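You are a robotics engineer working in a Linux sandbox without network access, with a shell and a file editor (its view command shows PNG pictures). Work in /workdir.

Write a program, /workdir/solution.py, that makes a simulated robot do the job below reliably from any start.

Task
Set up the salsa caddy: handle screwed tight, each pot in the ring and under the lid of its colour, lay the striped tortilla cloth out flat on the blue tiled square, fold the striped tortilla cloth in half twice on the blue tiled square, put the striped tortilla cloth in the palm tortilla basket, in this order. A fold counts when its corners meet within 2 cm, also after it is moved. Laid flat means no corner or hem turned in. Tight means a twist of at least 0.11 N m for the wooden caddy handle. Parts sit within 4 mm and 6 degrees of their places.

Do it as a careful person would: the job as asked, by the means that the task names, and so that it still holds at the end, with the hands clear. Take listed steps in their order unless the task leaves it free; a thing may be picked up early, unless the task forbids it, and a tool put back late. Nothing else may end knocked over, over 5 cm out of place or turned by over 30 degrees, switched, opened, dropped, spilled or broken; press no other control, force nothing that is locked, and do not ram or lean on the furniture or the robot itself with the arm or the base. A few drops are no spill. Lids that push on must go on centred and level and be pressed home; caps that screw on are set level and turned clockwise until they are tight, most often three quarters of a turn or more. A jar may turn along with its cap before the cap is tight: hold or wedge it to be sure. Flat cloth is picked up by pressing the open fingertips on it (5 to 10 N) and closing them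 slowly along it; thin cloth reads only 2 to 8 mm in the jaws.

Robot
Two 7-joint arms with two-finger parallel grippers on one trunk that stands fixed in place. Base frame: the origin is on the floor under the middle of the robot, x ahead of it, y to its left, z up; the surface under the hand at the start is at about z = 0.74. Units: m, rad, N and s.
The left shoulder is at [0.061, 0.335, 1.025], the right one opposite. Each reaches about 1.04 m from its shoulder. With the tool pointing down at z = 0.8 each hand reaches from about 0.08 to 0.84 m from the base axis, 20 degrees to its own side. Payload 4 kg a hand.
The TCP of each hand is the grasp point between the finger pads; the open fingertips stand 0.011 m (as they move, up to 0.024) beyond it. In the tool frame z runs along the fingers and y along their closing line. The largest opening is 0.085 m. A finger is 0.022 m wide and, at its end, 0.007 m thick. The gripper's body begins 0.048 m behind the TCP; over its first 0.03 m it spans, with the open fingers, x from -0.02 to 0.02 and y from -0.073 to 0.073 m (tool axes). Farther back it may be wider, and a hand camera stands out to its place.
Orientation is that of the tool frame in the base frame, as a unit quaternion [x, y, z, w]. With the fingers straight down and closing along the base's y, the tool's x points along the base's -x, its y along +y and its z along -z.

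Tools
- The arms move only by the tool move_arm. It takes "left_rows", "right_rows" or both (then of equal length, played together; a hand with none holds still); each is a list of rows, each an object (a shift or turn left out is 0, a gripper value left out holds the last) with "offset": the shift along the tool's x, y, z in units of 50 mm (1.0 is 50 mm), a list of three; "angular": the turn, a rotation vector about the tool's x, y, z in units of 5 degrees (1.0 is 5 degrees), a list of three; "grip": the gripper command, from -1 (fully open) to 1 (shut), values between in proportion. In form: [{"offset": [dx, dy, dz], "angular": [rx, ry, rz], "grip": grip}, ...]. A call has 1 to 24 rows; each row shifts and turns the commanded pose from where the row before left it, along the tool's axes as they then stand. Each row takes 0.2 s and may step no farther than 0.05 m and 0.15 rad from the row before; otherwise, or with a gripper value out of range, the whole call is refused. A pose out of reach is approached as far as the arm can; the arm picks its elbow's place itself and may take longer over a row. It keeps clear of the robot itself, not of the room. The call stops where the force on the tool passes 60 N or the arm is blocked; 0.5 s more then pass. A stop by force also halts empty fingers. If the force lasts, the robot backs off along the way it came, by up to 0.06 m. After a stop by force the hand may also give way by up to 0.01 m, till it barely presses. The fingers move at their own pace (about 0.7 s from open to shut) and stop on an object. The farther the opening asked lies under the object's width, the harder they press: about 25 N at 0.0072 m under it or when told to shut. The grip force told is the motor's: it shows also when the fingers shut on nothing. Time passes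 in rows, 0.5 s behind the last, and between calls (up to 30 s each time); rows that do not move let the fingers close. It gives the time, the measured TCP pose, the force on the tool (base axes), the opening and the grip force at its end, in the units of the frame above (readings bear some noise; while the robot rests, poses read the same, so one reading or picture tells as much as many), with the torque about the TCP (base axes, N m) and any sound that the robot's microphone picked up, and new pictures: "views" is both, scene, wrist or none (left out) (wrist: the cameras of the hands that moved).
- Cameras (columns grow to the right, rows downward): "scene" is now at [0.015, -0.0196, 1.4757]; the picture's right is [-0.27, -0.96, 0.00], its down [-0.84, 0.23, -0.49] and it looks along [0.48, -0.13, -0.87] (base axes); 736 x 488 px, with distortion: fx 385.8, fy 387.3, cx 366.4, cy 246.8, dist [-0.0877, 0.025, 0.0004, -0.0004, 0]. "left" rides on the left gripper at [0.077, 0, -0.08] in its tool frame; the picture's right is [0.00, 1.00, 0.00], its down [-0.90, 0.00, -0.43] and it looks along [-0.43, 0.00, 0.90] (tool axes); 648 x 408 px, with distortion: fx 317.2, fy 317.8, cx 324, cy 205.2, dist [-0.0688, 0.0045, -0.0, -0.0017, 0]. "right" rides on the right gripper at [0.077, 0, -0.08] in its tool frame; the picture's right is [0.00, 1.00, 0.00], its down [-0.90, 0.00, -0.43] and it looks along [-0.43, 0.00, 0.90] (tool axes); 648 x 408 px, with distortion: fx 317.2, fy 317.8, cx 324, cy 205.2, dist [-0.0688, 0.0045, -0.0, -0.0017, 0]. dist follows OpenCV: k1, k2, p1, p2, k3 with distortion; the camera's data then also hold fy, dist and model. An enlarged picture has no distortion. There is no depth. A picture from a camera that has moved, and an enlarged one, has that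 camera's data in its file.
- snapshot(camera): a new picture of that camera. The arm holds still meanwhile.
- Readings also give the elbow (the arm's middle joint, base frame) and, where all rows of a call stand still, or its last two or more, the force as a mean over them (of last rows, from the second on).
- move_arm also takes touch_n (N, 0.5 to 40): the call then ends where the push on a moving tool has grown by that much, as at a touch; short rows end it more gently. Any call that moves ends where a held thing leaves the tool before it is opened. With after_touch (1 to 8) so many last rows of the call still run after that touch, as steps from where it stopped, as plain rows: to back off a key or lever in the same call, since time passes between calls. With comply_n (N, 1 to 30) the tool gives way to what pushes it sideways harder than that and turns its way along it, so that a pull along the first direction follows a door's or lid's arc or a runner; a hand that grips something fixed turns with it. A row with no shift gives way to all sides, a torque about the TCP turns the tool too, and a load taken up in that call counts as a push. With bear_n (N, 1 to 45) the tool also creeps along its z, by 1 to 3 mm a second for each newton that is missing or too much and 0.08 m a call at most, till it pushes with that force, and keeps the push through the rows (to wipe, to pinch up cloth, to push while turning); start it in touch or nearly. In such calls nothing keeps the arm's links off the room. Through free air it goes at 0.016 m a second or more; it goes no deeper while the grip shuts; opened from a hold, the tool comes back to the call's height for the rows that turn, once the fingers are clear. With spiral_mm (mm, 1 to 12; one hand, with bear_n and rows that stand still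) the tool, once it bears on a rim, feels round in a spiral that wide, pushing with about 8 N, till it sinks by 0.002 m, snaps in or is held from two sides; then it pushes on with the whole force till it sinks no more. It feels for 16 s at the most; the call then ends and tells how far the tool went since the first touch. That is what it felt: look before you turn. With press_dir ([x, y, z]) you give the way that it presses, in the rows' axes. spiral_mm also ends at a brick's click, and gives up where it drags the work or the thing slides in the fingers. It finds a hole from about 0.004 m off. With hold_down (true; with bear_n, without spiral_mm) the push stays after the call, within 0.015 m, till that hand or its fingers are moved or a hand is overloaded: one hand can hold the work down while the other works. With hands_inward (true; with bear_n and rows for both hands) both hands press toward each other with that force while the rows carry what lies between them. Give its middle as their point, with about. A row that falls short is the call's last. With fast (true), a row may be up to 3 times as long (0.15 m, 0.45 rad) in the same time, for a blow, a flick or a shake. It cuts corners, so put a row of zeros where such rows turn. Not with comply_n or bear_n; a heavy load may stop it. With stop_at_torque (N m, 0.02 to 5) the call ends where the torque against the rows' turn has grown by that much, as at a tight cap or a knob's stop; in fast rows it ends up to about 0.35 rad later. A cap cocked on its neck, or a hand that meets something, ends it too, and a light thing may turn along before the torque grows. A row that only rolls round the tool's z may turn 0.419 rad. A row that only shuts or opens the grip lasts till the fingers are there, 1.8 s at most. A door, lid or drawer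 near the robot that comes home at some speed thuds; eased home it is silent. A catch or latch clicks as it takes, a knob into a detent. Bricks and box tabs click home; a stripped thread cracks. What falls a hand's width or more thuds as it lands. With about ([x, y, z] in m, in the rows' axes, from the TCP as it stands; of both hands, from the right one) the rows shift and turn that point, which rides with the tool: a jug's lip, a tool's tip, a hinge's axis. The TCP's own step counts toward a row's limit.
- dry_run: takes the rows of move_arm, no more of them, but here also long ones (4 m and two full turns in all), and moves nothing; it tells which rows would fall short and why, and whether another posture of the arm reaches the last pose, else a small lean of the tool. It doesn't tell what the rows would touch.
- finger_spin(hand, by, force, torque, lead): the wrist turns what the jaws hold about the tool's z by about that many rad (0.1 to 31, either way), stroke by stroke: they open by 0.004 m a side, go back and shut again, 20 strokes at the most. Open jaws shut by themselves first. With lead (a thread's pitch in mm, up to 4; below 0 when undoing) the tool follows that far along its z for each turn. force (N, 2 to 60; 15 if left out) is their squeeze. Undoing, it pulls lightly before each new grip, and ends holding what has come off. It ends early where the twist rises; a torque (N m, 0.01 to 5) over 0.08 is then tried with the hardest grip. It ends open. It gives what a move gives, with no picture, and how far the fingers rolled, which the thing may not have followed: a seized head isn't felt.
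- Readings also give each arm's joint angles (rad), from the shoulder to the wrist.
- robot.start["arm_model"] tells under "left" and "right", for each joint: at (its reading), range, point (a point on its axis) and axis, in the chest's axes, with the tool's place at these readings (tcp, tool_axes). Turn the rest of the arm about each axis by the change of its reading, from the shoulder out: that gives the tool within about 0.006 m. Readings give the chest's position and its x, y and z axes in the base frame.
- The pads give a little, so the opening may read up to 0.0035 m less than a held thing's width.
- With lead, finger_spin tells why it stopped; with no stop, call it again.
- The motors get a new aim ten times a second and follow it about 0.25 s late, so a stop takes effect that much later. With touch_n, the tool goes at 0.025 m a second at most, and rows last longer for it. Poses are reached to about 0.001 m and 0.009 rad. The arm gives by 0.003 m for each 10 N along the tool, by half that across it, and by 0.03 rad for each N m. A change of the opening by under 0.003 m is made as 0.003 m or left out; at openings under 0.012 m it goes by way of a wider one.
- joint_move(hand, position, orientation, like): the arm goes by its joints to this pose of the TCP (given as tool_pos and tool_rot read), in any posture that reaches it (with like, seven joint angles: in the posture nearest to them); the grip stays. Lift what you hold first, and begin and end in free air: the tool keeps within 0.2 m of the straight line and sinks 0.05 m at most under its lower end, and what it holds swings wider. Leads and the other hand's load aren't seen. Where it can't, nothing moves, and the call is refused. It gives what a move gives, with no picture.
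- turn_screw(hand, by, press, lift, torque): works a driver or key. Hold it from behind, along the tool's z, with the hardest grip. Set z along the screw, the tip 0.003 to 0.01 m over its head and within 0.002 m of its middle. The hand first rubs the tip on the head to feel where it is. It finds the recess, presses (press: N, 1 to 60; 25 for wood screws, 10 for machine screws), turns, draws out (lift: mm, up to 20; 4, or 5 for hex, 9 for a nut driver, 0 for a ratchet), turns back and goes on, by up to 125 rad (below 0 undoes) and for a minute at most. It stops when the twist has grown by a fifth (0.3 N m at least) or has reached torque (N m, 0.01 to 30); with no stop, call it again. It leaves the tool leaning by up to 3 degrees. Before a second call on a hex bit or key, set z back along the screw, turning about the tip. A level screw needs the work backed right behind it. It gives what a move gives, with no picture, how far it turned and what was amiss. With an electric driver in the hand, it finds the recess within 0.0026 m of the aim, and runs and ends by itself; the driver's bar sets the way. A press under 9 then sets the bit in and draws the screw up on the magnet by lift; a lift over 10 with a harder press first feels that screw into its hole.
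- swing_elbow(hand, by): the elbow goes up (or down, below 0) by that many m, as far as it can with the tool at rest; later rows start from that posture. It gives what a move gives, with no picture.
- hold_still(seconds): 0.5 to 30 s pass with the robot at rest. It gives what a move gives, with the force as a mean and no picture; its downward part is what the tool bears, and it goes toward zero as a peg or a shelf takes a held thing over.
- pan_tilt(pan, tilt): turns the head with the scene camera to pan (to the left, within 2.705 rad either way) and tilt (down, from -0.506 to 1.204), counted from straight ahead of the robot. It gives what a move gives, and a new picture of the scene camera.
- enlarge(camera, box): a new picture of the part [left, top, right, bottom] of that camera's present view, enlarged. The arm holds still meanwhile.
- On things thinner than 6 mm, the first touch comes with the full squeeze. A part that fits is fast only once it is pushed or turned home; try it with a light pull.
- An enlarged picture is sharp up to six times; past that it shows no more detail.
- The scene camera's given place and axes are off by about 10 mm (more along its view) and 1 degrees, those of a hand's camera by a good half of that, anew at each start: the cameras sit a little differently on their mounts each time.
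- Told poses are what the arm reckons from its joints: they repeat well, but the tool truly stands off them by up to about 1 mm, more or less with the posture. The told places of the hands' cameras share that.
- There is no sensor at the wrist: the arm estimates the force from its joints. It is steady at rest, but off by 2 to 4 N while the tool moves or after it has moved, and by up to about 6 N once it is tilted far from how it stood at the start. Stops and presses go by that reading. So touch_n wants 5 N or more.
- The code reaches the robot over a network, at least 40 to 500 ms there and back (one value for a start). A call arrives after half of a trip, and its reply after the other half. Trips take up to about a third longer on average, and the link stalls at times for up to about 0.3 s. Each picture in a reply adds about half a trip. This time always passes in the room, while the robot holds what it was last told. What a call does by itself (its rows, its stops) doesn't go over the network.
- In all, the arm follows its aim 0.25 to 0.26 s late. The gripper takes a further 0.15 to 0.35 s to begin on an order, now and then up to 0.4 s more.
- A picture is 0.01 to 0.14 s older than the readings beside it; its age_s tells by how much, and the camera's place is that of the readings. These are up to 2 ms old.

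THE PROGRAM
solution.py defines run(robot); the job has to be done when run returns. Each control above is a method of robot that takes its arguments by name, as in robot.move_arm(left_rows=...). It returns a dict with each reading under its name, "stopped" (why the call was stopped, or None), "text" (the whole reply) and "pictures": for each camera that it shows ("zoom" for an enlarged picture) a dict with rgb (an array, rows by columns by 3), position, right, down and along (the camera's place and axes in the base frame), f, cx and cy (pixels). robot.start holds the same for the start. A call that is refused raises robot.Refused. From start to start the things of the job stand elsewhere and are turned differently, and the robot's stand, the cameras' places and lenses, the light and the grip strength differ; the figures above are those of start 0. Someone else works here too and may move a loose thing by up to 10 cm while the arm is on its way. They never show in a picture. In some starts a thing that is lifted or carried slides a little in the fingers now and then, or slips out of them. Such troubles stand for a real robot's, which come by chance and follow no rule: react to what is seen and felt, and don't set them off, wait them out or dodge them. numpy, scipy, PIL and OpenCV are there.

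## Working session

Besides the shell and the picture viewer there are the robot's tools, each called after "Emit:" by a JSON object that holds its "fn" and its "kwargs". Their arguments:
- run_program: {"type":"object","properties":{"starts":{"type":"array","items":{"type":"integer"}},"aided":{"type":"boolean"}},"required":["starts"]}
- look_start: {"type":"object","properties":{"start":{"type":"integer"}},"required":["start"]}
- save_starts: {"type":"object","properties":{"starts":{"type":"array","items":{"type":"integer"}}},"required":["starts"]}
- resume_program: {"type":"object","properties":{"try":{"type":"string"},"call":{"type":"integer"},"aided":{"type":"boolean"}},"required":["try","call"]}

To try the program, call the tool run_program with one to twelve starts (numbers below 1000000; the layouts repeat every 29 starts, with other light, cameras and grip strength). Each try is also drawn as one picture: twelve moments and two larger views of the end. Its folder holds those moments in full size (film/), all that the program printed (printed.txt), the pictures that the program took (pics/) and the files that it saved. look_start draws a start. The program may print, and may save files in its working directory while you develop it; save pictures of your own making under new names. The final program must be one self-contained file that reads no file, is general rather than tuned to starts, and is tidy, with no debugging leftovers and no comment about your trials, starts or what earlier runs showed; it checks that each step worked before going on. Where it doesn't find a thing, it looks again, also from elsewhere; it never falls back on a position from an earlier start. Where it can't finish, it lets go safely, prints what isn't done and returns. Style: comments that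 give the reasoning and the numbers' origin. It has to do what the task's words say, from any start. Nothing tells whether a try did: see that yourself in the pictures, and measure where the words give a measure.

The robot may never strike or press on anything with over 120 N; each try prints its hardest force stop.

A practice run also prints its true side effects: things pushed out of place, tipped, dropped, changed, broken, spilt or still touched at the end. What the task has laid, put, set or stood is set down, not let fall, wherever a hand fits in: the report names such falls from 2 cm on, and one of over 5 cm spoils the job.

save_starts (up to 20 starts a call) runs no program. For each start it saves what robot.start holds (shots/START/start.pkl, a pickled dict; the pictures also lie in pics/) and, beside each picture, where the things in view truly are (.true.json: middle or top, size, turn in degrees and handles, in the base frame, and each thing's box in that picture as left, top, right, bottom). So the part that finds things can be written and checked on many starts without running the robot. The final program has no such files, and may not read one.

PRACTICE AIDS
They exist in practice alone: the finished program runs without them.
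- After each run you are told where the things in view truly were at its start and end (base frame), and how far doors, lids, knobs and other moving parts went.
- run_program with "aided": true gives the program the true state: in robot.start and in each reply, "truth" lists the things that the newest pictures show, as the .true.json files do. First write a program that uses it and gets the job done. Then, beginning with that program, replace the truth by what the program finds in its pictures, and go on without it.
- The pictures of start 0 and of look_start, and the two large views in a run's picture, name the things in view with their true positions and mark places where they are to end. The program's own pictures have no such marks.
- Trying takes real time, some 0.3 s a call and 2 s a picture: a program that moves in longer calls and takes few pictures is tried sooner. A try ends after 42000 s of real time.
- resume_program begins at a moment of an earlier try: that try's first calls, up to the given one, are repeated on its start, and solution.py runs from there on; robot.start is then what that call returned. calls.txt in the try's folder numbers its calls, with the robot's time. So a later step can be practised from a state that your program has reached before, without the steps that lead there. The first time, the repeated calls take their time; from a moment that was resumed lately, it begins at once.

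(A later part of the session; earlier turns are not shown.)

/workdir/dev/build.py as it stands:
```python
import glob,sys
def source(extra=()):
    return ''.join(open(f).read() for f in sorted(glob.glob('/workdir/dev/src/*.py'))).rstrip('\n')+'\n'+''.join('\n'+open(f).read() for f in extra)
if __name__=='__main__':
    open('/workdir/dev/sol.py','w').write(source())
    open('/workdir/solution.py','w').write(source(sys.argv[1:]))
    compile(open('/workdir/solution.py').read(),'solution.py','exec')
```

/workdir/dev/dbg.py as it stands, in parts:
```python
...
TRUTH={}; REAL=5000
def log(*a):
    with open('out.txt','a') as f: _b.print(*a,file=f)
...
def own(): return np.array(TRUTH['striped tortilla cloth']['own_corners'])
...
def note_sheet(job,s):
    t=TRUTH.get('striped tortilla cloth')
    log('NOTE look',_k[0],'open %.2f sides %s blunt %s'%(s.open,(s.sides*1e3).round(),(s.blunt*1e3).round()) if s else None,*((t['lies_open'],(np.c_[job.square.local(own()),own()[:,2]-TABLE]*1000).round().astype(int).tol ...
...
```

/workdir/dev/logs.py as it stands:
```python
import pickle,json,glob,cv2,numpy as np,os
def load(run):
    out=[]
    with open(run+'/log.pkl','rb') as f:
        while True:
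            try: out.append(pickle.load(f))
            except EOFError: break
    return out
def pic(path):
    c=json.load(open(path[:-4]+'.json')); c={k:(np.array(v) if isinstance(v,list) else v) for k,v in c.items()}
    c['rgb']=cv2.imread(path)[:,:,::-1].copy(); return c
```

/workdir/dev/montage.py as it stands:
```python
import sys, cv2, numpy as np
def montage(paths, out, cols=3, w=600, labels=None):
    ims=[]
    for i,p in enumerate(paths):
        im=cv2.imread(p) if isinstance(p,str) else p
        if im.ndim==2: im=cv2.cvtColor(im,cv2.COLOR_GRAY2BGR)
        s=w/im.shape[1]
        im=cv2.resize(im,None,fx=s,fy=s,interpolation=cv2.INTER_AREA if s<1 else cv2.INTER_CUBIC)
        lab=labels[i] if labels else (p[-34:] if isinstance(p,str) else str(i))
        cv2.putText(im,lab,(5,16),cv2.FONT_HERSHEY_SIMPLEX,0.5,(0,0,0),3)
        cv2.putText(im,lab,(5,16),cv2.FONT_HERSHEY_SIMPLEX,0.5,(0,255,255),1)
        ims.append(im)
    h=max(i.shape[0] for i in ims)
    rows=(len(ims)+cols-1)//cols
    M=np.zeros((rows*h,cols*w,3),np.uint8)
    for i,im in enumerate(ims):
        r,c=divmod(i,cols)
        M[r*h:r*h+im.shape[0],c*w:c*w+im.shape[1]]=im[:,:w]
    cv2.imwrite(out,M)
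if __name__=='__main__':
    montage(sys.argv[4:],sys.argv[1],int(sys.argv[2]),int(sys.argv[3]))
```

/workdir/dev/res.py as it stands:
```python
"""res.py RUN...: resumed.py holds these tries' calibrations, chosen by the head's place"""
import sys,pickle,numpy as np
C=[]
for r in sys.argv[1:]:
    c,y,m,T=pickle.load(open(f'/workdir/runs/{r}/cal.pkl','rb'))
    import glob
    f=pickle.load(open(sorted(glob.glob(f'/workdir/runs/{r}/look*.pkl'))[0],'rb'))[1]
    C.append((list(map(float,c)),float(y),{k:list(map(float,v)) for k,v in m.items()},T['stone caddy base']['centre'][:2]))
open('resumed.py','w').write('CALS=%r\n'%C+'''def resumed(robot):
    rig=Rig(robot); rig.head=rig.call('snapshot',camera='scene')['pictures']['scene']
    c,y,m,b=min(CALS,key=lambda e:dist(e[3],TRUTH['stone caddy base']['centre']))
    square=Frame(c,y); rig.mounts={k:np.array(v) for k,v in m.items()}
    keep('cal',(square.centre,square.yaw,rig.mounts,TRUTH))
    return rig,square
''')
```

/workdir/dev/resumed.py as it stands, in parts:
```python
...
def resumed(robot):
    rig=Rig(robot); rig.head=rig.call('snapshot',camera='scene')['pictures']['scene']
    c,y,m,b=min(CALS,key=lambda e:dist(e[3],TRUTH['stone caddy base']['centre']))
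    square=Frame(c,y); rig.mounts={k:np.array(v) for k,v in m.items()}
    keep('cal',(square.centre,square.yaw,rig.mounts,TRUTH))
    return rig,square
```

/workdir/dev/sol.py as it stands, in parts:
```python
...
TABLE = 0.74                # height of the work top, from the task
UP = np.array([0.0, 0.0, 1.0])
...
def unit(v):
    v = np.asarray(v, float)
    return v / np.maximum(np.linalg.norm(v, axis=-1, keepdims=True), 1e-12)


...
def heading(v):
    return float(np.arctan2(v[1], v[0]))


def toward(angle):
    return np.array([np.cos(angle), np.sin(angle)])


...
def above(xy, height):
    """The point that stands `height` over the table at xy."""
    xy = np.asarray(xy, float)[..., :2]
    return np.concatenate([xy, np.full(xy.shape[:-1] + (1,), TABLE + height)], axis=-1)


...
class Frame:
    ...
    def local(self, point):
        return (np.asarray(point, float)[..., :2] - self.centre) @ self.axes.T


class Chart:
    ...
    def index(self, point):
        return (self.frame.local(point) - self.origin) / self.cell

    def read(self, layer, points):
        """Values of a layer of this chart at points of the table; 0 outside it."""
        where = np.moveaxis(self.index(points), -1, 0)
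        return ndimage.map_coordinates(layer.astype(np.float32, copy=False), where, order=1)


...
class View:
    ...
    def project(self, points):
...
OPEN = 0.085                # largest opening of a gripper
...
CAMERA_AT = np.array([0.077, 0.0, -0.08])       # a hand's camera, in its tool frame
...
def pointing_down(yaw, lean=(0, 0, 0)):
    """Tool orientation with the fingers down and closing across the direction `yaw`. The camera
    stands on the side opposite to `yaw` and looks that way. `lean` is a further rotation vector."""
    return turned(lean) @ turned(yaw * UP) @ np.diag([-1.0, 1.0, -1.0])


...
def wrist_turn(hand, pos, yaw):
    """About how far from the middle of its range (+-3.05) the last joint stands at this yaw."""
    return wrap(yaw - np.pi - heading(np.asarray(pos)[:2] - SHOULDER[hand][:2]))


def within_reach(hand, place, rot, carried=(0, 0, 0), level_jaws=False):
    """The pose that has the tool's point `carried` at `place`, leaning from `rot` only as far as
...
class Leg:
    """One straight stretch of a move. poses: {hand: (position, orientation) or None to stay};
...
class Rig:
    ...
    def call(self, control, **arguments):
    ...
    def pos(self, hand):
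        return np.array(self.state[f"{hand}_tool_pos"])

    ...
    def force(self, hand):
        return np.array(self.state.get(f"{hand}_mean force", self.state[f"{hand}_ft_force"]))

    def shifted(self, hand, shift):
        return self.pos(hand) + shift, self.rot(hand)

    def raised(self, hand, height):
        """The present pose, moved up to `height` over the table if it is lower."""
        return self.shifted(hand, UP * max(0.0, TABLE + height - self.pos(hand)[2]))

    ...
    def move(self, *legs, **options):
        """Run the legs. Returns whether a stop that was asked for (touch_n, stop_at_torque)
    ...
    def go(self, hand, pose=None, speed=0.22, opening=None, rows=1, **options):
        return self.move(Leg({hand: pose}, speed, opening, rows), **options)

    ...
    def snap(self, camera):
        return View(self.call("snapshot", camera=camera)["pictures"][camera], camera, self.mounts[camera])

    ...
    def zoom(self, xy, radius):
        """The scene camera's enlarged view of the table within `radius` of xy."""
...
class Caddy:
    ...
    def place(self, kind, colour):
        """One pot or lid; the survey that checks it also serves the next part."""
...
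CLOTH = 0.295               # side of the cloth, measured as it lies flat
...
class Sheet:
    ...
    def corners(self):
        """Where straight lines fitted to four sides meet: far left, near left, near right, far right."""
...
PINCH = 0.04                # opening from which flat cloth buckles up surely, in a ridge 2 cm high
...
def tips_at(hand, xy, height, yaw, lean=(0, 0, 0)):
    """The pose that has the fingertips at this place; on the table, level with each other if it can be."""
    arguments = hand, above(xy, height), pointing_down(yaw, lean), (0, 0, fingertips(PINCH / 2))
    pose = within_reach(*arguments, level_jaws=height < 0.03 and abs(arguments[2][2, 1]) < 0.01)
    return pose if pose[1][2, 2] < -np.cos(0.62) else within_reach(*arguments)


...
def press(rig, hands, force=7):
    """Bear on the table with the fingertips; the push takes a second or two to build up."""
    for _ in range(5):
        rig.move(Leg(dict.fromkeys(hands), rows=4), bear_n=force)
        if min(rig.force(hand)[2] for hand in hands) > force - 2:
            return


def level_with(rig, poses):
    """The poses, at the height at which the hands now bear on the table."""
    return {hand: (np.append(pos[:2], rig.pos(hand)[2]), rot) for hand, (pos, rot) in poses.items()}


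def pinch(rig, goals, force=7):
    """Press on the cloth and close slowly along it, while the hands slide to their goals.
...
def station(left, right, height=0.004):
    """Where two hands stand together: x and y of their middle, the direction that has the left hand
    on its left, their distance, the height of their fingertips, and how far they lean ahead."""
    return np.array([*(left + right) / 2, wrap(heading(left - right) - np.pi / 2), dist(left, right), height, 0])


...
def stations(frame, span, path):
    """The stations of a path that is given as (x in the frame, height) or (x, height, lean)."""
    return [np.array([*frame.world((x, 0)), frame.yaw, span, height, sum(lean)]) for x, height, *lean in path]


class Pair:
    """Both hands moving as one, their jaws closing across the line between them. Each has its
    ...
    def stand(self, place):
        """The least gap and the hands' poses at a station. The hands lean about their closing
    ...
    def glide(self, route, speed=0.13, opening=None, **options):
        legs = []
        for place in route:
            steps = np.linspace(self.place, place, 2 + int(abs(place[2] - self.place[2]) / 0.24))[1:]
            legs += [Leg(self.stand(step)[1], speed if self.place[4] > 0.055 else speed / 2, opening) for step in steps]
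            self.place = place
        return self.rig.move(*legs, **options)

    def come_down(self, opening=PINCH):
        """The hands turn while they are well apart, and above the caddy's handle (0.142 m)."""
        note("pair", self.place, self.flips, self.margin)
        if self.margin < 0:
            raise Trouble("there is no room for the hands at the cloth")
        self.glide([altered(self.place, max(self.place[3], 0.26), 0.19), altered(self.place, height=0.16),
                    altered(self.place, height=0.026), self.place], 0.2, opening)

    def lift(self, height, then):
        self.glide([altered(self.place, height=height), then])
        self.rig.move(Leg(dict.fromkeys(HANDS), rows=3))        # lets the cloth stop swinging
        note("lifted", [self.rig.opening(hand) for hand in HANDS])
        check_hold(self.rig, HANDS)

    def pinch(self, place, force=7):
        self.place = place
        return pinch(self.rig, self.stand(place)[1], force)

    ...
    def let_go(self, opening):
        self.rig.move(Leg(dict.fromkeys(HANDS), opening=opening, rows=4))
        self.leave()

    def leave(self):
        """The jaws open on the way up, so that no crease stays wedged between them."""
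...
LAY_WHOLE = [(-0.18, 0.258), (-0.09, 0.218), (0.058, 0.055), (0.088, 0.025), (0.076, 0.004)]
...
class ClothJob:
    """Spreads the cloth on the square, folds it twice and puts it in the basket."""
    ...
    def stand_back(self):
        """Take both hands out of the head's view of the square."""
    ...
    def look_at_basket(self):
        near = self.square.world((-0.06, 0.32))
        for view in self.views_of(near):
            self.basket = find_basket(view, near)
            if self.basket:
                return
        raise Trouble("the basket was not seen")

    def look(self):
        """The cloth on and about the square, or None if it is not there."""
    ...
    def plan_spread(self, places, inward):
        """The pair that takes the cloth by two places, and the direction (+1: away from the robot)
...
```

View /workdir/view/a.png

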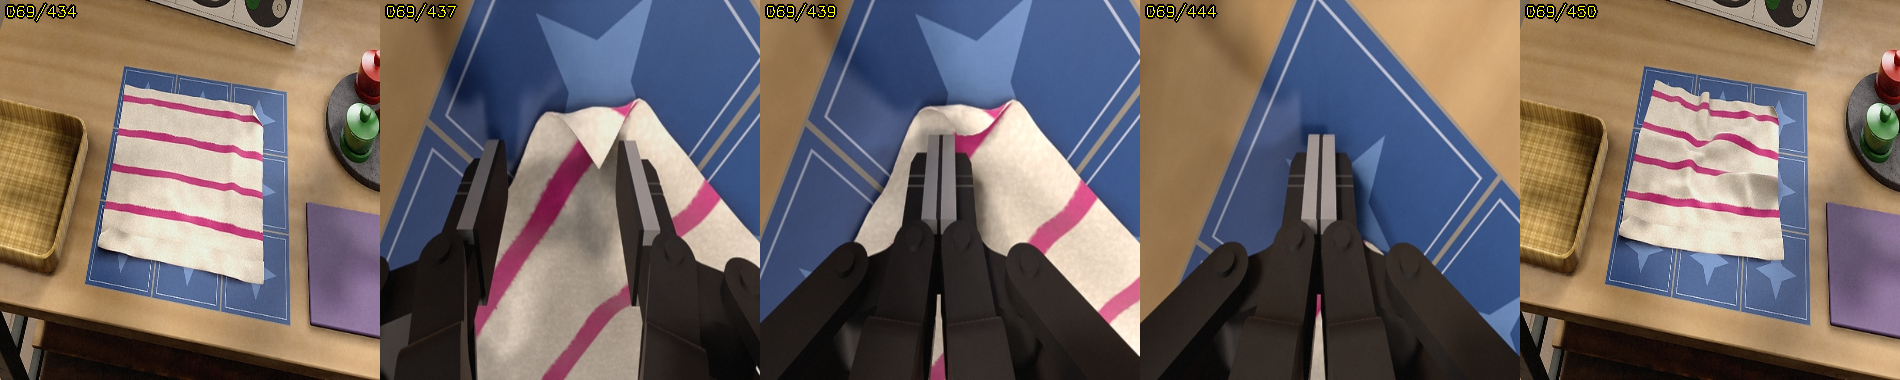

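```bash
cd /workdir/dev; grep -n -B5 "NOTE look 12" ../runs/079_start185/out.txt | cut -c1-150; python3 res.py 079_start185; cat > w6.py <<'EOF'
def state(c,tag):
    o=own(); log('ST',tag,(np.linalg.norm(o-np.roll(o,-1,0),axis=1)*1e3).round(),(np.c_[c.square.local(o),o[:,2]-TABLE]*1000).round().astype(int).tolist())
def closeup(rig,p,h,yaw):
    with contextlib.suppress(FellShort): rig.go(h,within_reach(h,above(p-.09*toward(yaw),.16),pointing_down(yaw),CAMERA_AT),opening=OPEN)
    v=rig.snap(h); q=v.project(above(p,.004)[None])[0]
    rig.call('enlarge',camera=h,box=[int(q[0]-55),int(q[1]-50),int(q[0]+55),int(q[1]+50)])
def closeups(c,ids):
    for i in ids:
        p=own()[i,:2]; h='left' if p[1]>c.square.centre[1] else 'right'
        for yaw in (np.pi-1.1,np.pi+1.1): closeup(c.rig,p,h,yaw)
        c.stand_back()
def run(robot):
    rig,sq=resumed(robot)
    try:
        c=ClothJob(rig,sq,np.array(TRUTH['stone caddy base']['centre'][:2]))
        s=c.look(); c.look_at_basket(); note_sheet(c,s); closeups(c,(1,3))
        C=s.corners; a,b=C[3],C[0]; u=unit(b-a); inward=toward(heading(u)+np.pi/2)
        pair,way=c.plan_spread([a+.035*u+.031*inward,b-.06*u+.031*inward],inward)
        way=-way; span=pair.place[3]
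        pair.come_down(); pair.pinch(pair.place)
        hang=np.hypot(CLOTH,CLOTH-span)
        pair.lift(0.16,stations(c.spot,span,[(-0.04*way,hang+0.02)])[0])
        pair.glide(stations(c.spot,span,[(way*x,z) for x,z in [(-0.19,hang-0.008)]+LAY_WHOLE[:3]+[(.1,.03)]]))
        pair.let_go(PINCH)
        s=c.look(); note_sheet(c,s); closeups(c,(1,3))
    except Exception: log(_tb.format_exc())
EOF
python3 build.py dbg.py resumed.py w6.py; sed -n '415,421p' ../runs/079_start185/calls.txt | cut -c1-100
```

```text
518-  #418 move_arm t=1080.0 real=2502  l[2] p=[0.6999, 0.1836, 0.9638] F=[-1.9, 0.3, 0.5] Mz=-0.06 o=0.04 g=0.1 q7=-1.721 e=[0.389, 0.2369, 1.2709] r
519-  #419 move_arm t=1083.4 real=2505  l[13] p=[0.4603, 0.3988, 1.05] F=[-1.8, -0.9, 2.2] Mz=-0.03 o=0.04 g=0.1 q7=0.178 e=[0.156, 0.3549, 1.434] r[1
520-  #420 enlarge scene
521-  #421 enlarge scene
522-NOTE basket 0.2037 [0.4986 0.3521] -0.0349
523:NOTE look 12 open 0.97 sides [290. 283. 288. 295.] blunt [14.  1. 11.  1.] 0.97 [[150, -150, 2], [-128, -132, 1], [-147, 140, 1], [134, 134, 1]]
415 1074.9 s move_arm
416 1076.2 s move_arm
417 1078.7 s move_arm
418 1080.0 s move_arm
419 1083.4 s move_arm
420 1083.8 s enlarge
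421 1084.3 s enlarge
```

Emit:
{"fn": "resume_program", "kwargs": {"try": "079_start185", "call": 419, "aided": true}}

```text
start 185: the program ran to its end; ended at 1186 s after 53 calls; force stops 0; side effects: none; picture: runs/080_start185/film.png
truly, at the start (base frame, m): stone caddy base middle [0.689, -0.319, 0.756], turned -80.0 degrees; red salsa pot middle [0.468, -0.051, 0.761], turned -46.0 degrees; red pot lid middle [0.52, -0.365, 0.763], turned -87.0 degrees; green salsa pot middle [0.515, -0.289, 0.769], turned -90.0 degrees; green pot lid middle [0.435, -0.367, 0.763], turned -90.0 degrees; white cream pot middle [0.442, -0.469, 0.769], turned -15.0 degrees; white pot lid middle [0.43, -0.187, 0.763], turned -113.0 degrees; wooden caddy handle middle [0.505, -0.445, 0.81], turned -90.0 degrees; striped tortilla cloth middle [0.776, 0.362, 0.756], its own corners [[0.89, 0.332, 0.741], [0.832, 0.399, 0.746], [0.713, 0.331, 0.741], [0.824, 0.343, 0.762]], 19% lying open; blue tiled square top [0.565, 0.03, 0.74], turned 90.0 degrees; tortilla basket top [0.5, 0.353, 0.745], turned -93.0 degrees; purple prep board middle [0.475, -0.325, 0.744], turned -90.0 degrees; palm tortilla basket middle [0.5, 0.353, 0.76], turned -93.0 degrees
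truly, at the end (base frame, m): stone caddy base middle [0.689, -0.319, 0.756], turned -80.0 degrees; red salsa pot middle [0.752, -0.308, 0.779], turned -73.0 degrees; red pot lid middle [0.752, -0.308, 0.809], turned -78.0 degrees; green salsa pot middle [0.648, -0.27, 0.779], turned -91.0 degrees; green pot lid middle [0.649, -0.27, 0.809], turned -81.0 degrees; white cream pot middle [0.667, -0.378, 0.779], turned 3.0 degrees; white pot lid middle [0.666, -0.378, 0.809], turned -135.0 degrees; wooden caddy handle middle [0.689, -0.319, 0.82], turned -75.0 degrees; striped tortilla cloth middle [0.559, 0.047, 0.742], its own corners [[0.47, -0.103, 0.754], [0.699, -0.083, 0.755], [0.699, 0.194, 0.741], [0.455, 0.182, 0.748]], 89% lying open; blue tiled square top [0.565, 0.03, 0.74], turned 90.0 degrees; tortilla basket top [0.5, 0.353, 0.745], turned -93.0 degrees; palm tortilla basket middle [0.5, 0.353, 0.76], turned -93.0 degrees; purple prep board middle [0.475, -0.325, 0.744], turned -90.0 degrees
```

```bash
cd /workdir/dev; cat > zo.py <<'EOF'
"""zo.py RUNPREFIX lastN cols size: montage of the last zoom pictures"""
import glob,cv2,sys
from common import montage
P=sorted(glob.glob(f'../runs/{sys.argv[1]}*/pics/*zoom.png'))[-int(sys.argv[2]):]; S=int(sys.argv[4])
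montage([cv2.resize(cv2.imread(p),(S,S),interpolation=cv2.INTER_AREA) for p in P],'../view/a.png',int(sys.argv[3]),S,[p[-13:-9] for p in P])
EOF
grep -v '^  #' ../runs/080*/out.txt | cut -c1-200; python3 zo.py 080 9 5 380
```

```text
NOTE board [(array([-0.092, -0.353]), array([0.078, 0.147]))] -0.0135
NOTE basket 0.1999 [0.4986 0.3521] -0.0698
NOTE look 1 open 0.97 sides [290. 283. 288. 295.] blunt [14.  1. 10.  1.] 0.97 [[150, -150, 2], [-128, -132, 1], [-147, 140, 1], [134, 134, 1]]
NOTE pair [ 0.6799  0.0167 -0.005   0.2004  0.004   0.    ] (0, 0) 0.015
NOTE pinch [0.0016, 0.0016] [39.8, 39.7]
NOTE lifted [0.0016, 0.0021]
NOTE look 2 open 0.88 sides [262. 294. 261. 282.] blunt [0. 6. 3. 4.] 0.89 [[-94, -133, 14], [135, -113, 15], [134, 164, 1], [-110, 152, 8]]
```

View /workdir/view/a.png

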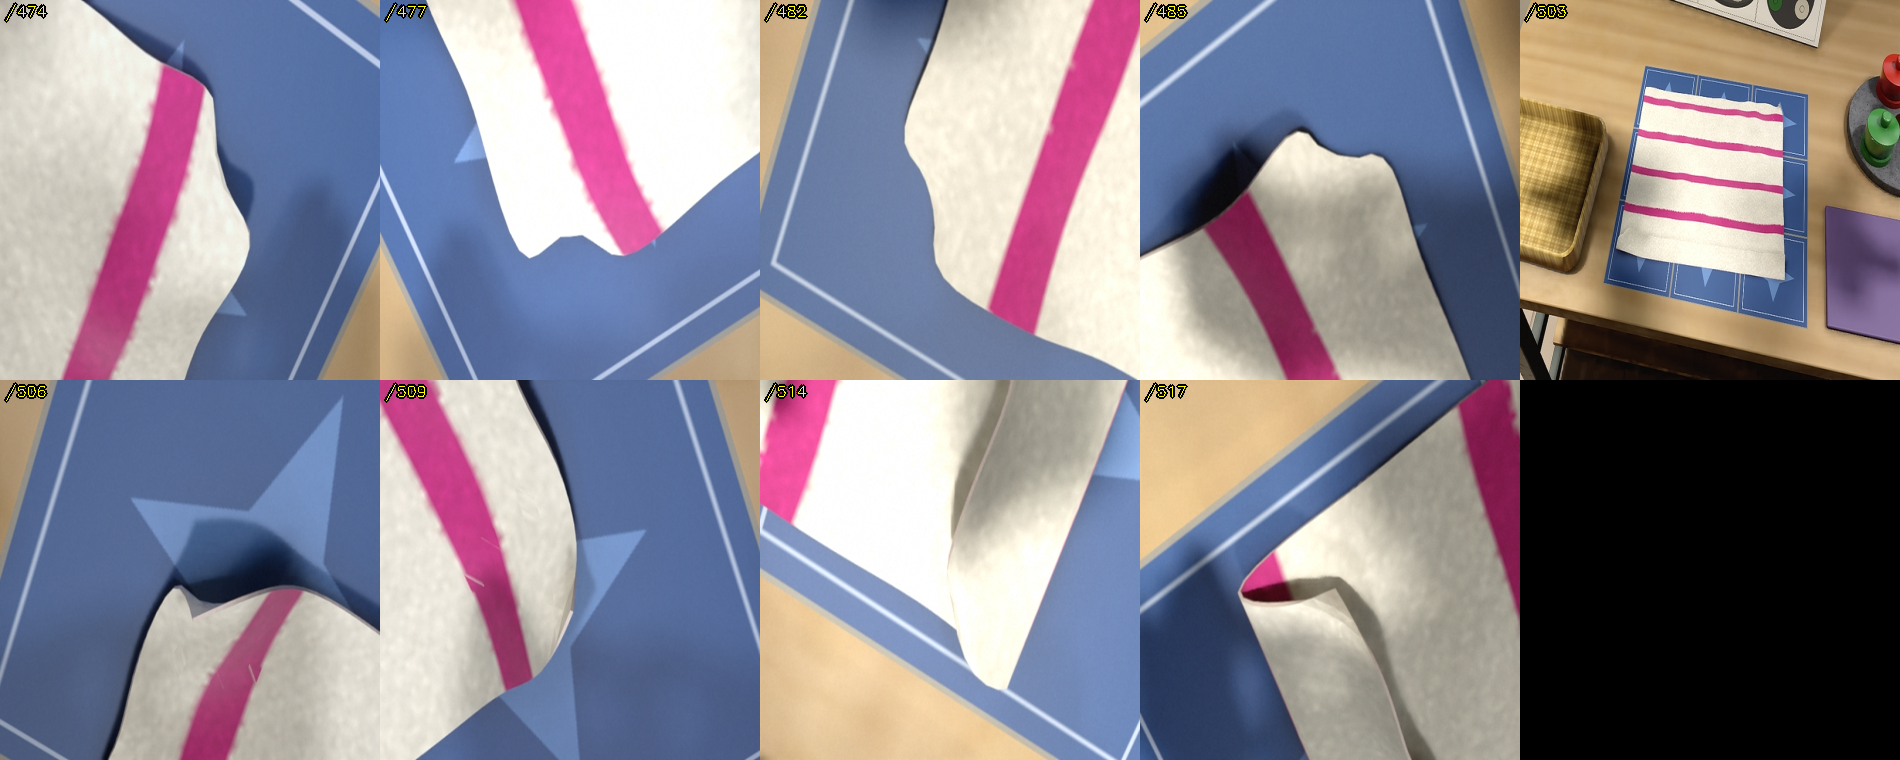

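```bash
cd /workdir/dev; python3 - <<'EOF'
s=open('w6.py').read()
s=s.replace("note_sheet(c,s); closeups(c,(1,3))\n        C=","note_sheet(c,s)\n        C=").replace("s=c.look(); note_sheet(c,s); closeups(c,(1,3))","s=c.look(); note_sheet(c,s); test(c,s)")
s+='''
def test(c,s):
    rig=c.rig
    n=np.argmin(np.linalg.norm(s.corners-own()[1,:2],axis=1)); corner=s.corners[n]; u=unit(s.centre-corner)
    hold=corner+.2*u
    def at(d,z=.004): return station(hold,corner+d*u,z)
    h,o='right','left'
    pair=Pair(rig,c.blocks,[at(.05),at(-.02)]); pair.come_down(.005); press(rig,[o],20)
    def go(d,z): rig.move(Leg({h:pair.stand(at(d,z))[1][h]},.08),Leg({h:None},rows=2))
    def pic(): rig.call('enlarge',camera=h,box=[224,130,424,330])
    def rub(d,f): rig.move(Leg(level_with(rig,{h:pair.stand(at(d))[1][h]}),.03),bear_n=f)
    for f,end,dwell in ((8,.012,0),(8,.012,20),(30,.012,20),(10,-.02,0)):
        go(.05,.004); press(rig,[h],6); rub(end,min(f,10)); state(c,'rubbed'); press(rig,[h],f)
        if dwell: rig.call('hold_still',seconds=dwell)
        pic(); go(end,.04); state(c,'lifted %s'%[f,end,dwell]); go(.05,.04); pic()
    pair.place=at(.05,.03); pair.leave(); s=c.look(); note_sheet(c,s)
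'''
open('w7.py','w').write(s)
EOF
python3 build.py dbg.py resumed.py w7.py
```

```text
(no output)
```

Emit:
{"fn": "resume_program", "kwargs": {"try": "079_start185", "call": 419, "aided": true}}

```text
start 185: the program ran to its end; ended at 1229 s after 52 calls; force stops 0; side effects: tortilla cloth is still touched; picture: runs/081_start185/film.png
truly, at the start (base frame, m): stone caddy base middle [0.689, -0.319, 0.756], turned -80.0 degrees; red salsa pot middle [0.468, -0.051, 0.761], turned -46.0 degrees; red pot lid middle [0.52, -0.365, 0.763], turned -87.0 degrees; green salsa pot middle [0.515, -0.289, 0.769], turned -90.0 degrees; green pot lid middle [0.435, -0.367, 0.763], turned -90.0 degrees; white cream pot middle [0.442, -0.469, 0.769], turned -15.0 degrees; white pot lid middle [0.43, -0.187, 0.763], turned -113.0 degrees; wooden caddy handle middle [0.505, -0.445, 0.81], turned -90.0 degrees; striped tortilla cloth middle [0.776, 0.362, 0.756], its own corners [[0.89, 0.332, 0.741], [0.832, 0.399, 0.746], [0.713, 0.331, 0.741], [0.824, 0.343, 0.762]], 19% lying open; blue tiled square top [0.565, 0.03, 0.74], turned 90.0 degrees; tortilla basket top [0.5, 0.353, 0.745], turned -93.0 degrees; purple prep board middle [0.475, -0.325, 0.744], turned -90.0 degrees; palm tortilla basket middle [0.5, 0.353, 0.76], turned -93.0 degrees
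truly, at the end (base frame, m): stone caddy base middle [0.689, -0.319, 0.756], turned -80.0 degrees; red salsa pot middle [0.752, -0.308, 0.779], turned -73.0 degrees; red pot lid middle [0.752, -0.308, 0.809], turned -78.0 degrees; green salsa pot middle [0.648, -0.27, 0.779], turned -91.0 degrees; green pot lid middle [0.649, -0.27, 0.809], turned -81.0 degrees; white cream pot middle [0.667, -0.378, 0.779], turned 3.0 degrees; white pot lid middle [0.666, -0.378, 0.809], turned -135.0 degrees; wooden caddy handle middle [0.689, -0.319, 0.82], turned -75.0 degrees; striped tortilla cloth middle [0.575, 0.03, 0.742], its own corners [[0.505, -0.117, 0.749], [0.714, -0.1, 0.755], [0.714, 0.171, 0.741], [0.469, 0.164, 0.746]], 83% lying open; blue tiled square top [0.565, 0.03, 0.74], turned 90.0 degrees; tortilla basket top [0.5, 0.353, 0.745], turned -93.0 degrees; caddy leaflet middle [0.958, 0.029, 0.873], turned -99.0 degrees; palm tortilla basket middle [0.5, 0.353, 0.76], turned -93.0 degrees; purple prep board middle [0.475, -0.325, 0.744], turned -90.0 degrees
```

```bash
cd /workdir/dev; grep -v '^  #' ../runs/081*/out.txt | cut -c1-200; python3 zo.py 081 9 5 380
```

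```text
NOTE board [(array([-0.092, -0.353]), array([0.078, 0.147]))] -0.0135
NOTE basket 0.2052 [0.4986 0.3521] -0.0698
NOTE look 1 open 0.97 sides [290. 283. 288. 295.] blunt [14.  1. 10.  1.] 0.97 [[150, -150, 2], [-128, -132, 1], [-147, 140, 1], [134, 134, 1]]
NOTE pair [ 0.68    0.0167 -0.0047  0.2004  0.004   0.    ] (0, 0) 0.015
NOTE pinch [0.0016, 0.0021] [40.1, 40.7]
NOTE lifted [0.0016, 0.0021]
NOTE look 2 open 0.88 sides [263. 294. 260. 283.] blunt [0. 6. 3. 3.] 0.88 [[-90, -135, 9], [136, -115, 15], [134, 162, 1], [-110, 149, 6]]
NOTE pair [ 0.6153 -0.0036  0.7824  0.15    0.004   0.    ] (0, 0) 0.0143
ST rubbed [211. 266. 245. 281.] [[-63, -141, 9], [146, -122, 29], [145, 143, 1], [-100, 138, 6]]
ST lifted [8, 0.012, 0] [205. 267. 245. 282.] [[-64, -142, 9], [140, -123, 15], [145, 144, 1], [-100, 138, 6]]
ST rubbed [213. 272. 246. 282.] [[-60, -142, 9], [152, -130, 27], [147, 141, 1], [-99, 137, 6]]
ST lifted [8, 0.012, 20] [205. 263. 244. 282.] [[-62, -143, 9], [142, -121, 14], [145, 142, 1], [-99, 137, 6]]
ST rubbed [207. 261. 246. 282.] [[-52, -143, 13], [153, -121, 30], [148, 138, 1], [-98, 135, 6]]
Traceback (most recent call last):
  File "solution.py", line 1916, in run
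    s=c.look(); note_sheet(c,s); test(c,s)
                                 ~~~~^^^^^
  File "solution.py", line 1932, in test
    pic(); go(end,.04); state(c,'lifted %s'%[f,end,dwell]); go(.05,.04); pic()
           ~~^^^^^^^^^
  File "solution.py", line 1926, in go
    def go(d,z): rig.move(Leg({h:pair.stand(at(d,z))[1][h]},.08),Leg({h:None},rows=2))
                 ~~~~~~~~^^^^^^^^^^^^^^^^^^^^^^^^^^^^^^^^^^^^^^^^^^^^^^^^^^^^^^^^^^^^^
  File "solution.py", line 446, in move
    raise (Slipped if "left the tool" in reply["stopped"] else Trouble)(reply["stopped"])
<run_path>.Slipped: stopped in row 5 (right hand): the held thing left the tool; the commanded pose is now the measured one
```

View /workdir/view/a.png

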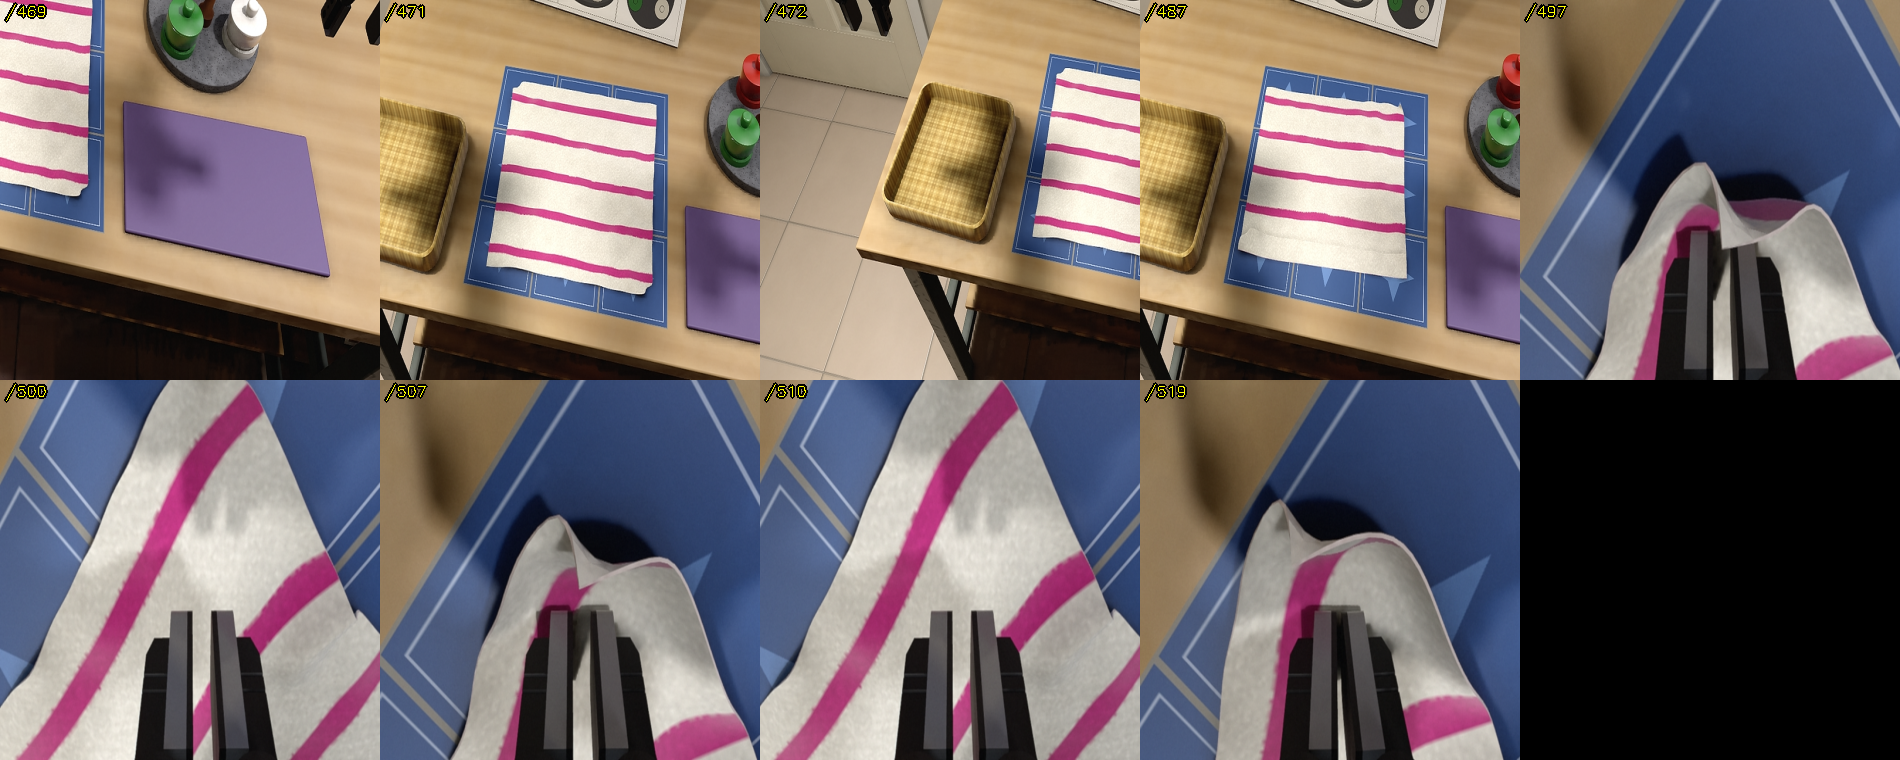

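```bash
cd /workdir/dev; python3 - <<'EOF'
s=open('w7.py').read()
s=s[:s.index('def test')]+'''def mv(rig,*legs,**k):
    for _ in range(3):
        try: return rig.move(*legs,**k)
        except Slipped: pass
def test(c,s):
    rig=c.rig; h,o='right','left'
    corner=s.corners[3]; e=unit(s.corners[0]-corner); f=unit(s.corners[2]-corner); u=unit(e+f)
    def pic(): rig.call('enlarge',camera=h,box=[224,100,424,300])
    def pose(p,z): return {h:tips_at(h,p,z,heading(u))}
    def iron(d):
        mv(rig,Leg(pose(corner+.045*u,.03),.15,.005),Leg(pose(corner+.045*u,.004),.08),Leg(pose(corner+d*u,.004),.04),Leg({h:None},rows=2)); state(c,'swept'); 
    def up(tag):
        mv(rig,Leg({h:rig.shifted(h,.035*UP)},.08),Leg(pose(corner+.035*u,.035)),Leg({h:None},rows=2)); state(c,tag); pic()
    mv(rig,Leg(pose(corner+.045*u,.17),opening=.005))
    for F,dwell in ((10,1),(35,15)):
        iron(.012); press(rig,[h],F); rig.call('hold_still',seconds=dwell); state(c,'pressed'); pic(); up('ironed %d'%F)
    for a,b in ((e,f),(f,e)):
        p=corner+.2*a+.012*b+.0*e; yaw=heading(-a) if a is e else np.pi+.6
        mv(rig,Leg({o:tips_at(o,p+.1*e,.17,yaw)},opening=.005),Leg({o:tips_at(o,p,.03,yaw)}),Leg({o:tips_at(o,p,.004,yaw)},.08)); press(rig,[o],20)
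        iron(.01); press(rig,[h],12)
        mv(rig,Leg({h:rig.shifted(h,-.03*np.append(a,0))},.02),bear_n=12); state(c,'pulled'); log('ST',rig.force(h),rig.force(o)); pic(); up('stretched')
        mv(rig,Leg({o:rig.raised(o,.17)}))
    s=c.look(); note_sheet(c,s)
'''
open('w7.py','w').write(s)
EOF
python3 build.py dbg.py resumed.py w7.py
```

```text
(no output)
```

Emit:
{"fn": "resume_program", "kwargs": {"try": "079_start185", "call": 419, "aided": true}}

```text
start 185: the program ran to its end; ended at 1207 s after 49 calls; force stops 0; side effects: none; picture: runs/082_start185/film.png
truly, at the start (base frame, m): stone caddy base middle [0.689, -0.319, 0.756], turned -80.0 degrees; red salsa pot middle [0.468, -0.051, 0.761], turned -46.0 degrees; red pot lid middle [0.52, -0.365, 0.763], turned -87.0 degrees; green salsa pot middle [0.515, -0.289, 0.769], turned -90.0 degrees; green pot lid middle [0.435, -0.367, 0.763], turned -90.0 degrees; white cream pot middle [0.442, -0.469, 0.769], turned -15.0 degrees; white pot lid middle [0.43, -0.187, 0.763], turned -113.0 degrees; wooden caddy handle middle [0.505, -0.445, 0.81], turned -90.0 degrees; striped tortilla cloth middle [0.776, 0.362, 0.756], its own corners [[0.89, 0.332, 0.741], [0.832, 0.399, 0.746], [0.713, 0.331, 0.741], [0.824, 0.343, 0.762]], 19% lying open; blue tiled square top [0.565, 0.03, 0.74], turned 90.0 degrees; tortilla basket top [0.5, 0.353, 0.745], turned -93.0 degrees; purple prep board middle [0.475, -0.325, 0.744], turned -90.0 degrees; palm tortilla basket middle [0.5, 0.353, 0.76], turned -93.0 degrees
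truly, at the end (base frame, m): stone caddy base middle [0.689, -0.319, 0.756], turned -80.0 degrees; red salsa pot middle [0.752, -0.308, 0.779], turned -73.0 degrees; red pot lid middle [0.752, -0.308, 0.809], turned -78.0 degrees; green salsa pot middle [0.648, -0.27, 0.779], turned -91.0 degrees; green pot lid middle [0.649, -0.27, 0.809], turned -81.0 degrees; white cream pot middle [0.667, -0.378, 0.779], turned 3.0 degrees; white pot lid middle [0.666, -0.378, 0.809], turned -135.0 degrees; wooden caddy handle middle [0.689, -0.319, 0.82], turned -75.0 degrees; striped tortilla cloth middle [0.578, 0.03, 0.742], its own corners [[0.494, -0.121, 0.755], [0.723, -0.098, 0.754], [0.71, 0.184, 0.741], [0.47, 0.16, 0.749]], 88% lying open; blue tiled square top [0.565, 0.03, 0.74], turned 90.0 degrees; tortilla basket top [0.5, 0.353, 0.745], turned -93.0 degrees; caddy leaflet middle [0.958, 0.029, 0.873], turned -99.0 degrees; purple prep board middle [0.475, -0.325, 0.744], turned -90.0 degrees; palm tortilla basket middle [0.5, 0.353, 0.76], turned -93.0 degrees
```

```bash
cd /workdir/dev; grep -v '^  #' ../runs/082*/out.txt | cut -c1-200 | tail -n +7; python3 zo.py 082 9 5 380
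```

```text
NOTE look 2 open 0.88 sides [263. 295. 261. 282.] blunt [1. 7. 3. 4.] 0.89 [[-93, -132, 14], [136, -113, 15], [134, 164, 1], [-110, 151, 9]]
ST swept [235. 288. 242. 284.] [[-85, -141, 15], [150, -128, 13], [137, 160, 1], [-104, 142, 10]]
ST pressed [233. 287. 242. 284.] [[-84, -141, 15], [149, -127, 12], [137, 160, 1], [-104, 142, 10]]
ST ironed 10 [231. 280. 243. 284.] [[-83, -143, 15], [147, -122, 15], [140, 158, 1], [-102, 140, 10]]
ST swept [233. 284. 243. 284.] [[-83, -143, 15], [149, -126, 13], [140, 158, 1], [-102, 140, 10]]
ST pressed [224. 280. 244. 285.] [[-68, -150, 14], [154, -124, 12], [144, 156, 1], [-99, 133, 10]]
ST ironed 35 [212. 274. 244. 285.] [[-68, -150, 14], [142, -118, 15], [144, 156, 1], [-99, 133, 10]]
ST swept [225. 280. 244. 285.] [[-68, -150, 14], [155, -124, 14], [144, 156, 1], [-99, 133, 10]]
ST pulled [227. 292. 244. 282.] [[-70, -151, 15], [157, -139, 12], [148, 153, 1], [-95, 130, 9]]
ST [-1.5  8.  10.9] [-4.2 -1.9 18.6]
ST stretched [229. 283. 243. 282.] [[-70, -151, 15], [158, -130, 14], [147, 153, 1], [-95, 130, 9]]
Traceback (most recent call last):
  File "solution.py", line 1916, in run
    s=c.look(); note_sheet(c,s); test(c,s)
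                                 ~~~~^^^^^
  File "solution.py", line 1937, in test
    mv(rig,Leg({o:tips_at(o,p+.1*e,.17,yaw)},opening=.005),Leg({o:tips_at(o,p,.03,yaw)}),Leg({o:tips_at(o,p,.004,yaw)},.08)); press(rig,[o],20)
    ~~^^^^^^^^^^^^^^^^^^^^^^^^^^^^^^^^^^^^^^^^^^^^^^^^^^^^^^^^^^^^^^^^^^^^^^^^^^^^^^^^^^^^^^^^^^^^^^^^^^^^^^^^^^^^^^^^^^^^^^
  File "solution.py", line 1921, in mv
    try: return rig.move(*legs,**k)
                ~~~~~~~~^^^^^^^^^^^
  File "solution.py", line 448, in move
    raise FellShort("a pose was out of reach")
<run_path>.FellShort: a pose was out of reach
```

View /workdir/view/a.png

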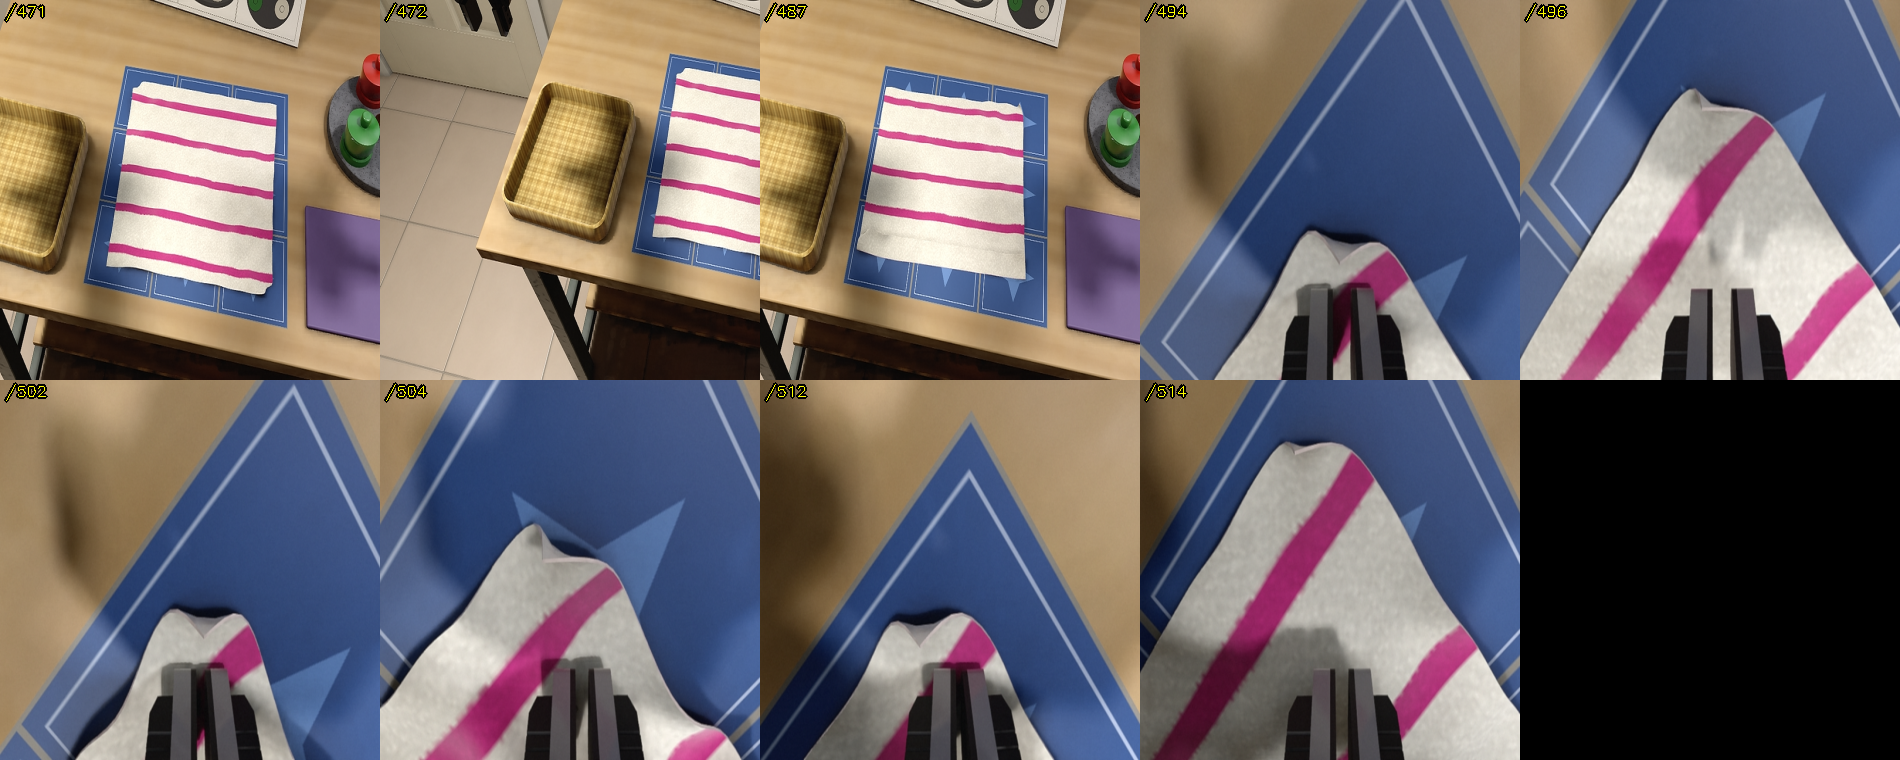

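```bash
cd /workdir/dev; python3 - <<'EOF'
s=open('w7.py').read()
s=s[:s.index('def test')]+'''def test(c,s):
    rig=c.rig; h='right'
    corner=s.corners[3]; e=unit(s.corners[0]-corner); f=unit(s.corners[2]-corner); u=unit(e+f)
    def pic(): rig.call('enlarge',camera=h,box=[224,100,424,300])
    def pose(d,z): return {h:tips_at(h,corner+d*u,z,heading(u))}
    def up(tag):
        mv(rig,Leg({h:rig.shifted(h,.035*UP)},.08),Leg(pose(.035,.035)),Leg({h:None},rows=2)); state(c,tag); pic()
    b0=own()[1,:2]
    mv(rig,Leg(pose(.045,.17),opening=.005))
    mv(rig,Leg(pose(.04,.03),.15),Leg(pose(.04,.008),.08),Leg(pose(.002,.007),.04),Leg({h:None},rows=2)); state(c,'swept'); pic()
    press(rig,[h],10); state(c,'pressed'); pic(); up('ironed')
    corner=corner+own()[1,:2]-b0
    yaw=min((heading(u)+np.pi/2,heading(u)-np.pi/2),key=lambda a:abs(wrist_turn(h,corner,a)))
    def at(z,lean,opening,along=.038):
        return {h:tips_at(h,corner+(along-opening/2*np.cos(lean))*u,z+opening/2*np.sin(lean),yaw,lean*np.cross(UP,np.append(u,0)))}
    mv(rig,Leg(at(.035,.2,.004)),Leg(at(.004,.2,.004),.08)); press(rig,[h],6); state(c,'down'); pic()
    z=.004+rig.pos(h)[2]-at(.004,.2,.004)[h][0][2]
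    mv(rig,Leg(at(z,.12,.032),opening=(.004,.032),rows=8),Leg({h:None},rows=2),bear_n=6); state(c,'opened'); pic()
    mv(rig,Leg(at(z,0,.032),rows=3),bear_n=10); press(rig,[h],14); state(c,'level'); pic()
    mv(rig,Leg({h:None},opening=(.032,.045),rows=5),Leg({h:None},rows=2),bear_n=14); state(c,'spread'); pic(); up('done')
    s=c.look(); note_sheet(c,s)
'''
open('w7.py','w').write(s)
EOF
python3 build.py dbg.py resumed.py w7.py
```

```text
(no output)
```

Emit:
{"fn": "resume_program", "kwargs": {"try": "079_start185", "call": 419, "aided": true}}

```text
start 185: the program ran to its end; ended at 1183 s after 45 calls; force stops 0; side effects: none; picture: runs/083_start185/film.png
truly, at the start (base frame, m): stone caddy base middle [0.689, -0.319, 0.756], turned -80.0 degrees; red salsa pot middle [0.468, -0.051, 0.761], turned -46.0 degrees; red pot lid middle [0.52, -0.365, 0.763], turned -87.0 degrees; green salsa pot middle [0.515, -0.289, 0.769], turned -90.0 degrees; green pot lid middle [0.435, -0.367, 0.763], turned -90.0 degrees; white cream pot middle [0.442, -0.469, 0.769], turned -15.0 degrees; white pot lid middle [0.43, -0.187, 0.763], turned -113.0 degrees; wooden caddy handle middle [0.505, -0.445, 0.81], turned -90.0 degrees; striped tortilla cloth middle [0.776, 0.362, 0.756], its own corners [[0.89, 0.332, 0.741], [0.832, 0.399, 0.746], [0.713, 0.331, 0.741], [0.824, 0.343, 0.762]], 19% lying open; blue tiled square top [0.565, 0.03, 0.74], turned 90.0 degrees; tortilla basket top [0.5, 0.353, 0.745], turned -93.0 degrees; purple prep board middle [0.475, -0.325, 0.744], turned -90.0 degrees; palm tortilla basket middle [0.5, 0.353, 0.76], turned -93.0 degrees
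truly, at the end (base frame, m): stone caddy base middle [0.689, -0.319, 0.756], turned -80.0 degrees; red salsa pot middle [0.752, -0.308, 0.779], turned -73.0 degrees; red pot lid middle [0.752, -0.308, 0.809], turned -78.0 degrees; green salsa pot middle [0.648, -0.27, 0.779], turned -91.0 degrees; green pot lid middle [0.649, -0.27, 0.809], turned -81.0 degrees; white cream pot middle [0.667, -0.378, 0.779], turned 3.0 degrees; white pot lid middle [0.666, -0.378, 0.809], turned -135.0 degrees; wooden caddy handle middle [0.689, -0.319, 0.82], turned -75.0 degrees; striped tortilla cloth middle [0.559, 0.046, 0.742], its own corners [[0.47, -0.101, 0.753], [0.702, -0.088, 0.752], [0.699, 0.193, 0.741], [0.455, 0.182, 0.749]], 88% lying open; blue tiled square top [0.565, 0.03, 0.74], turned 90.0 degrees; tortilla basket top [0.5, 0.353, 0.745], turned -93.0 degrees; palm tortilla basket middle [0.5, 0.353, 0.76], turned -93.0 degrees; purple prep board middle [0.475, -0.325, 0.744], turned -90.0 degrees
```

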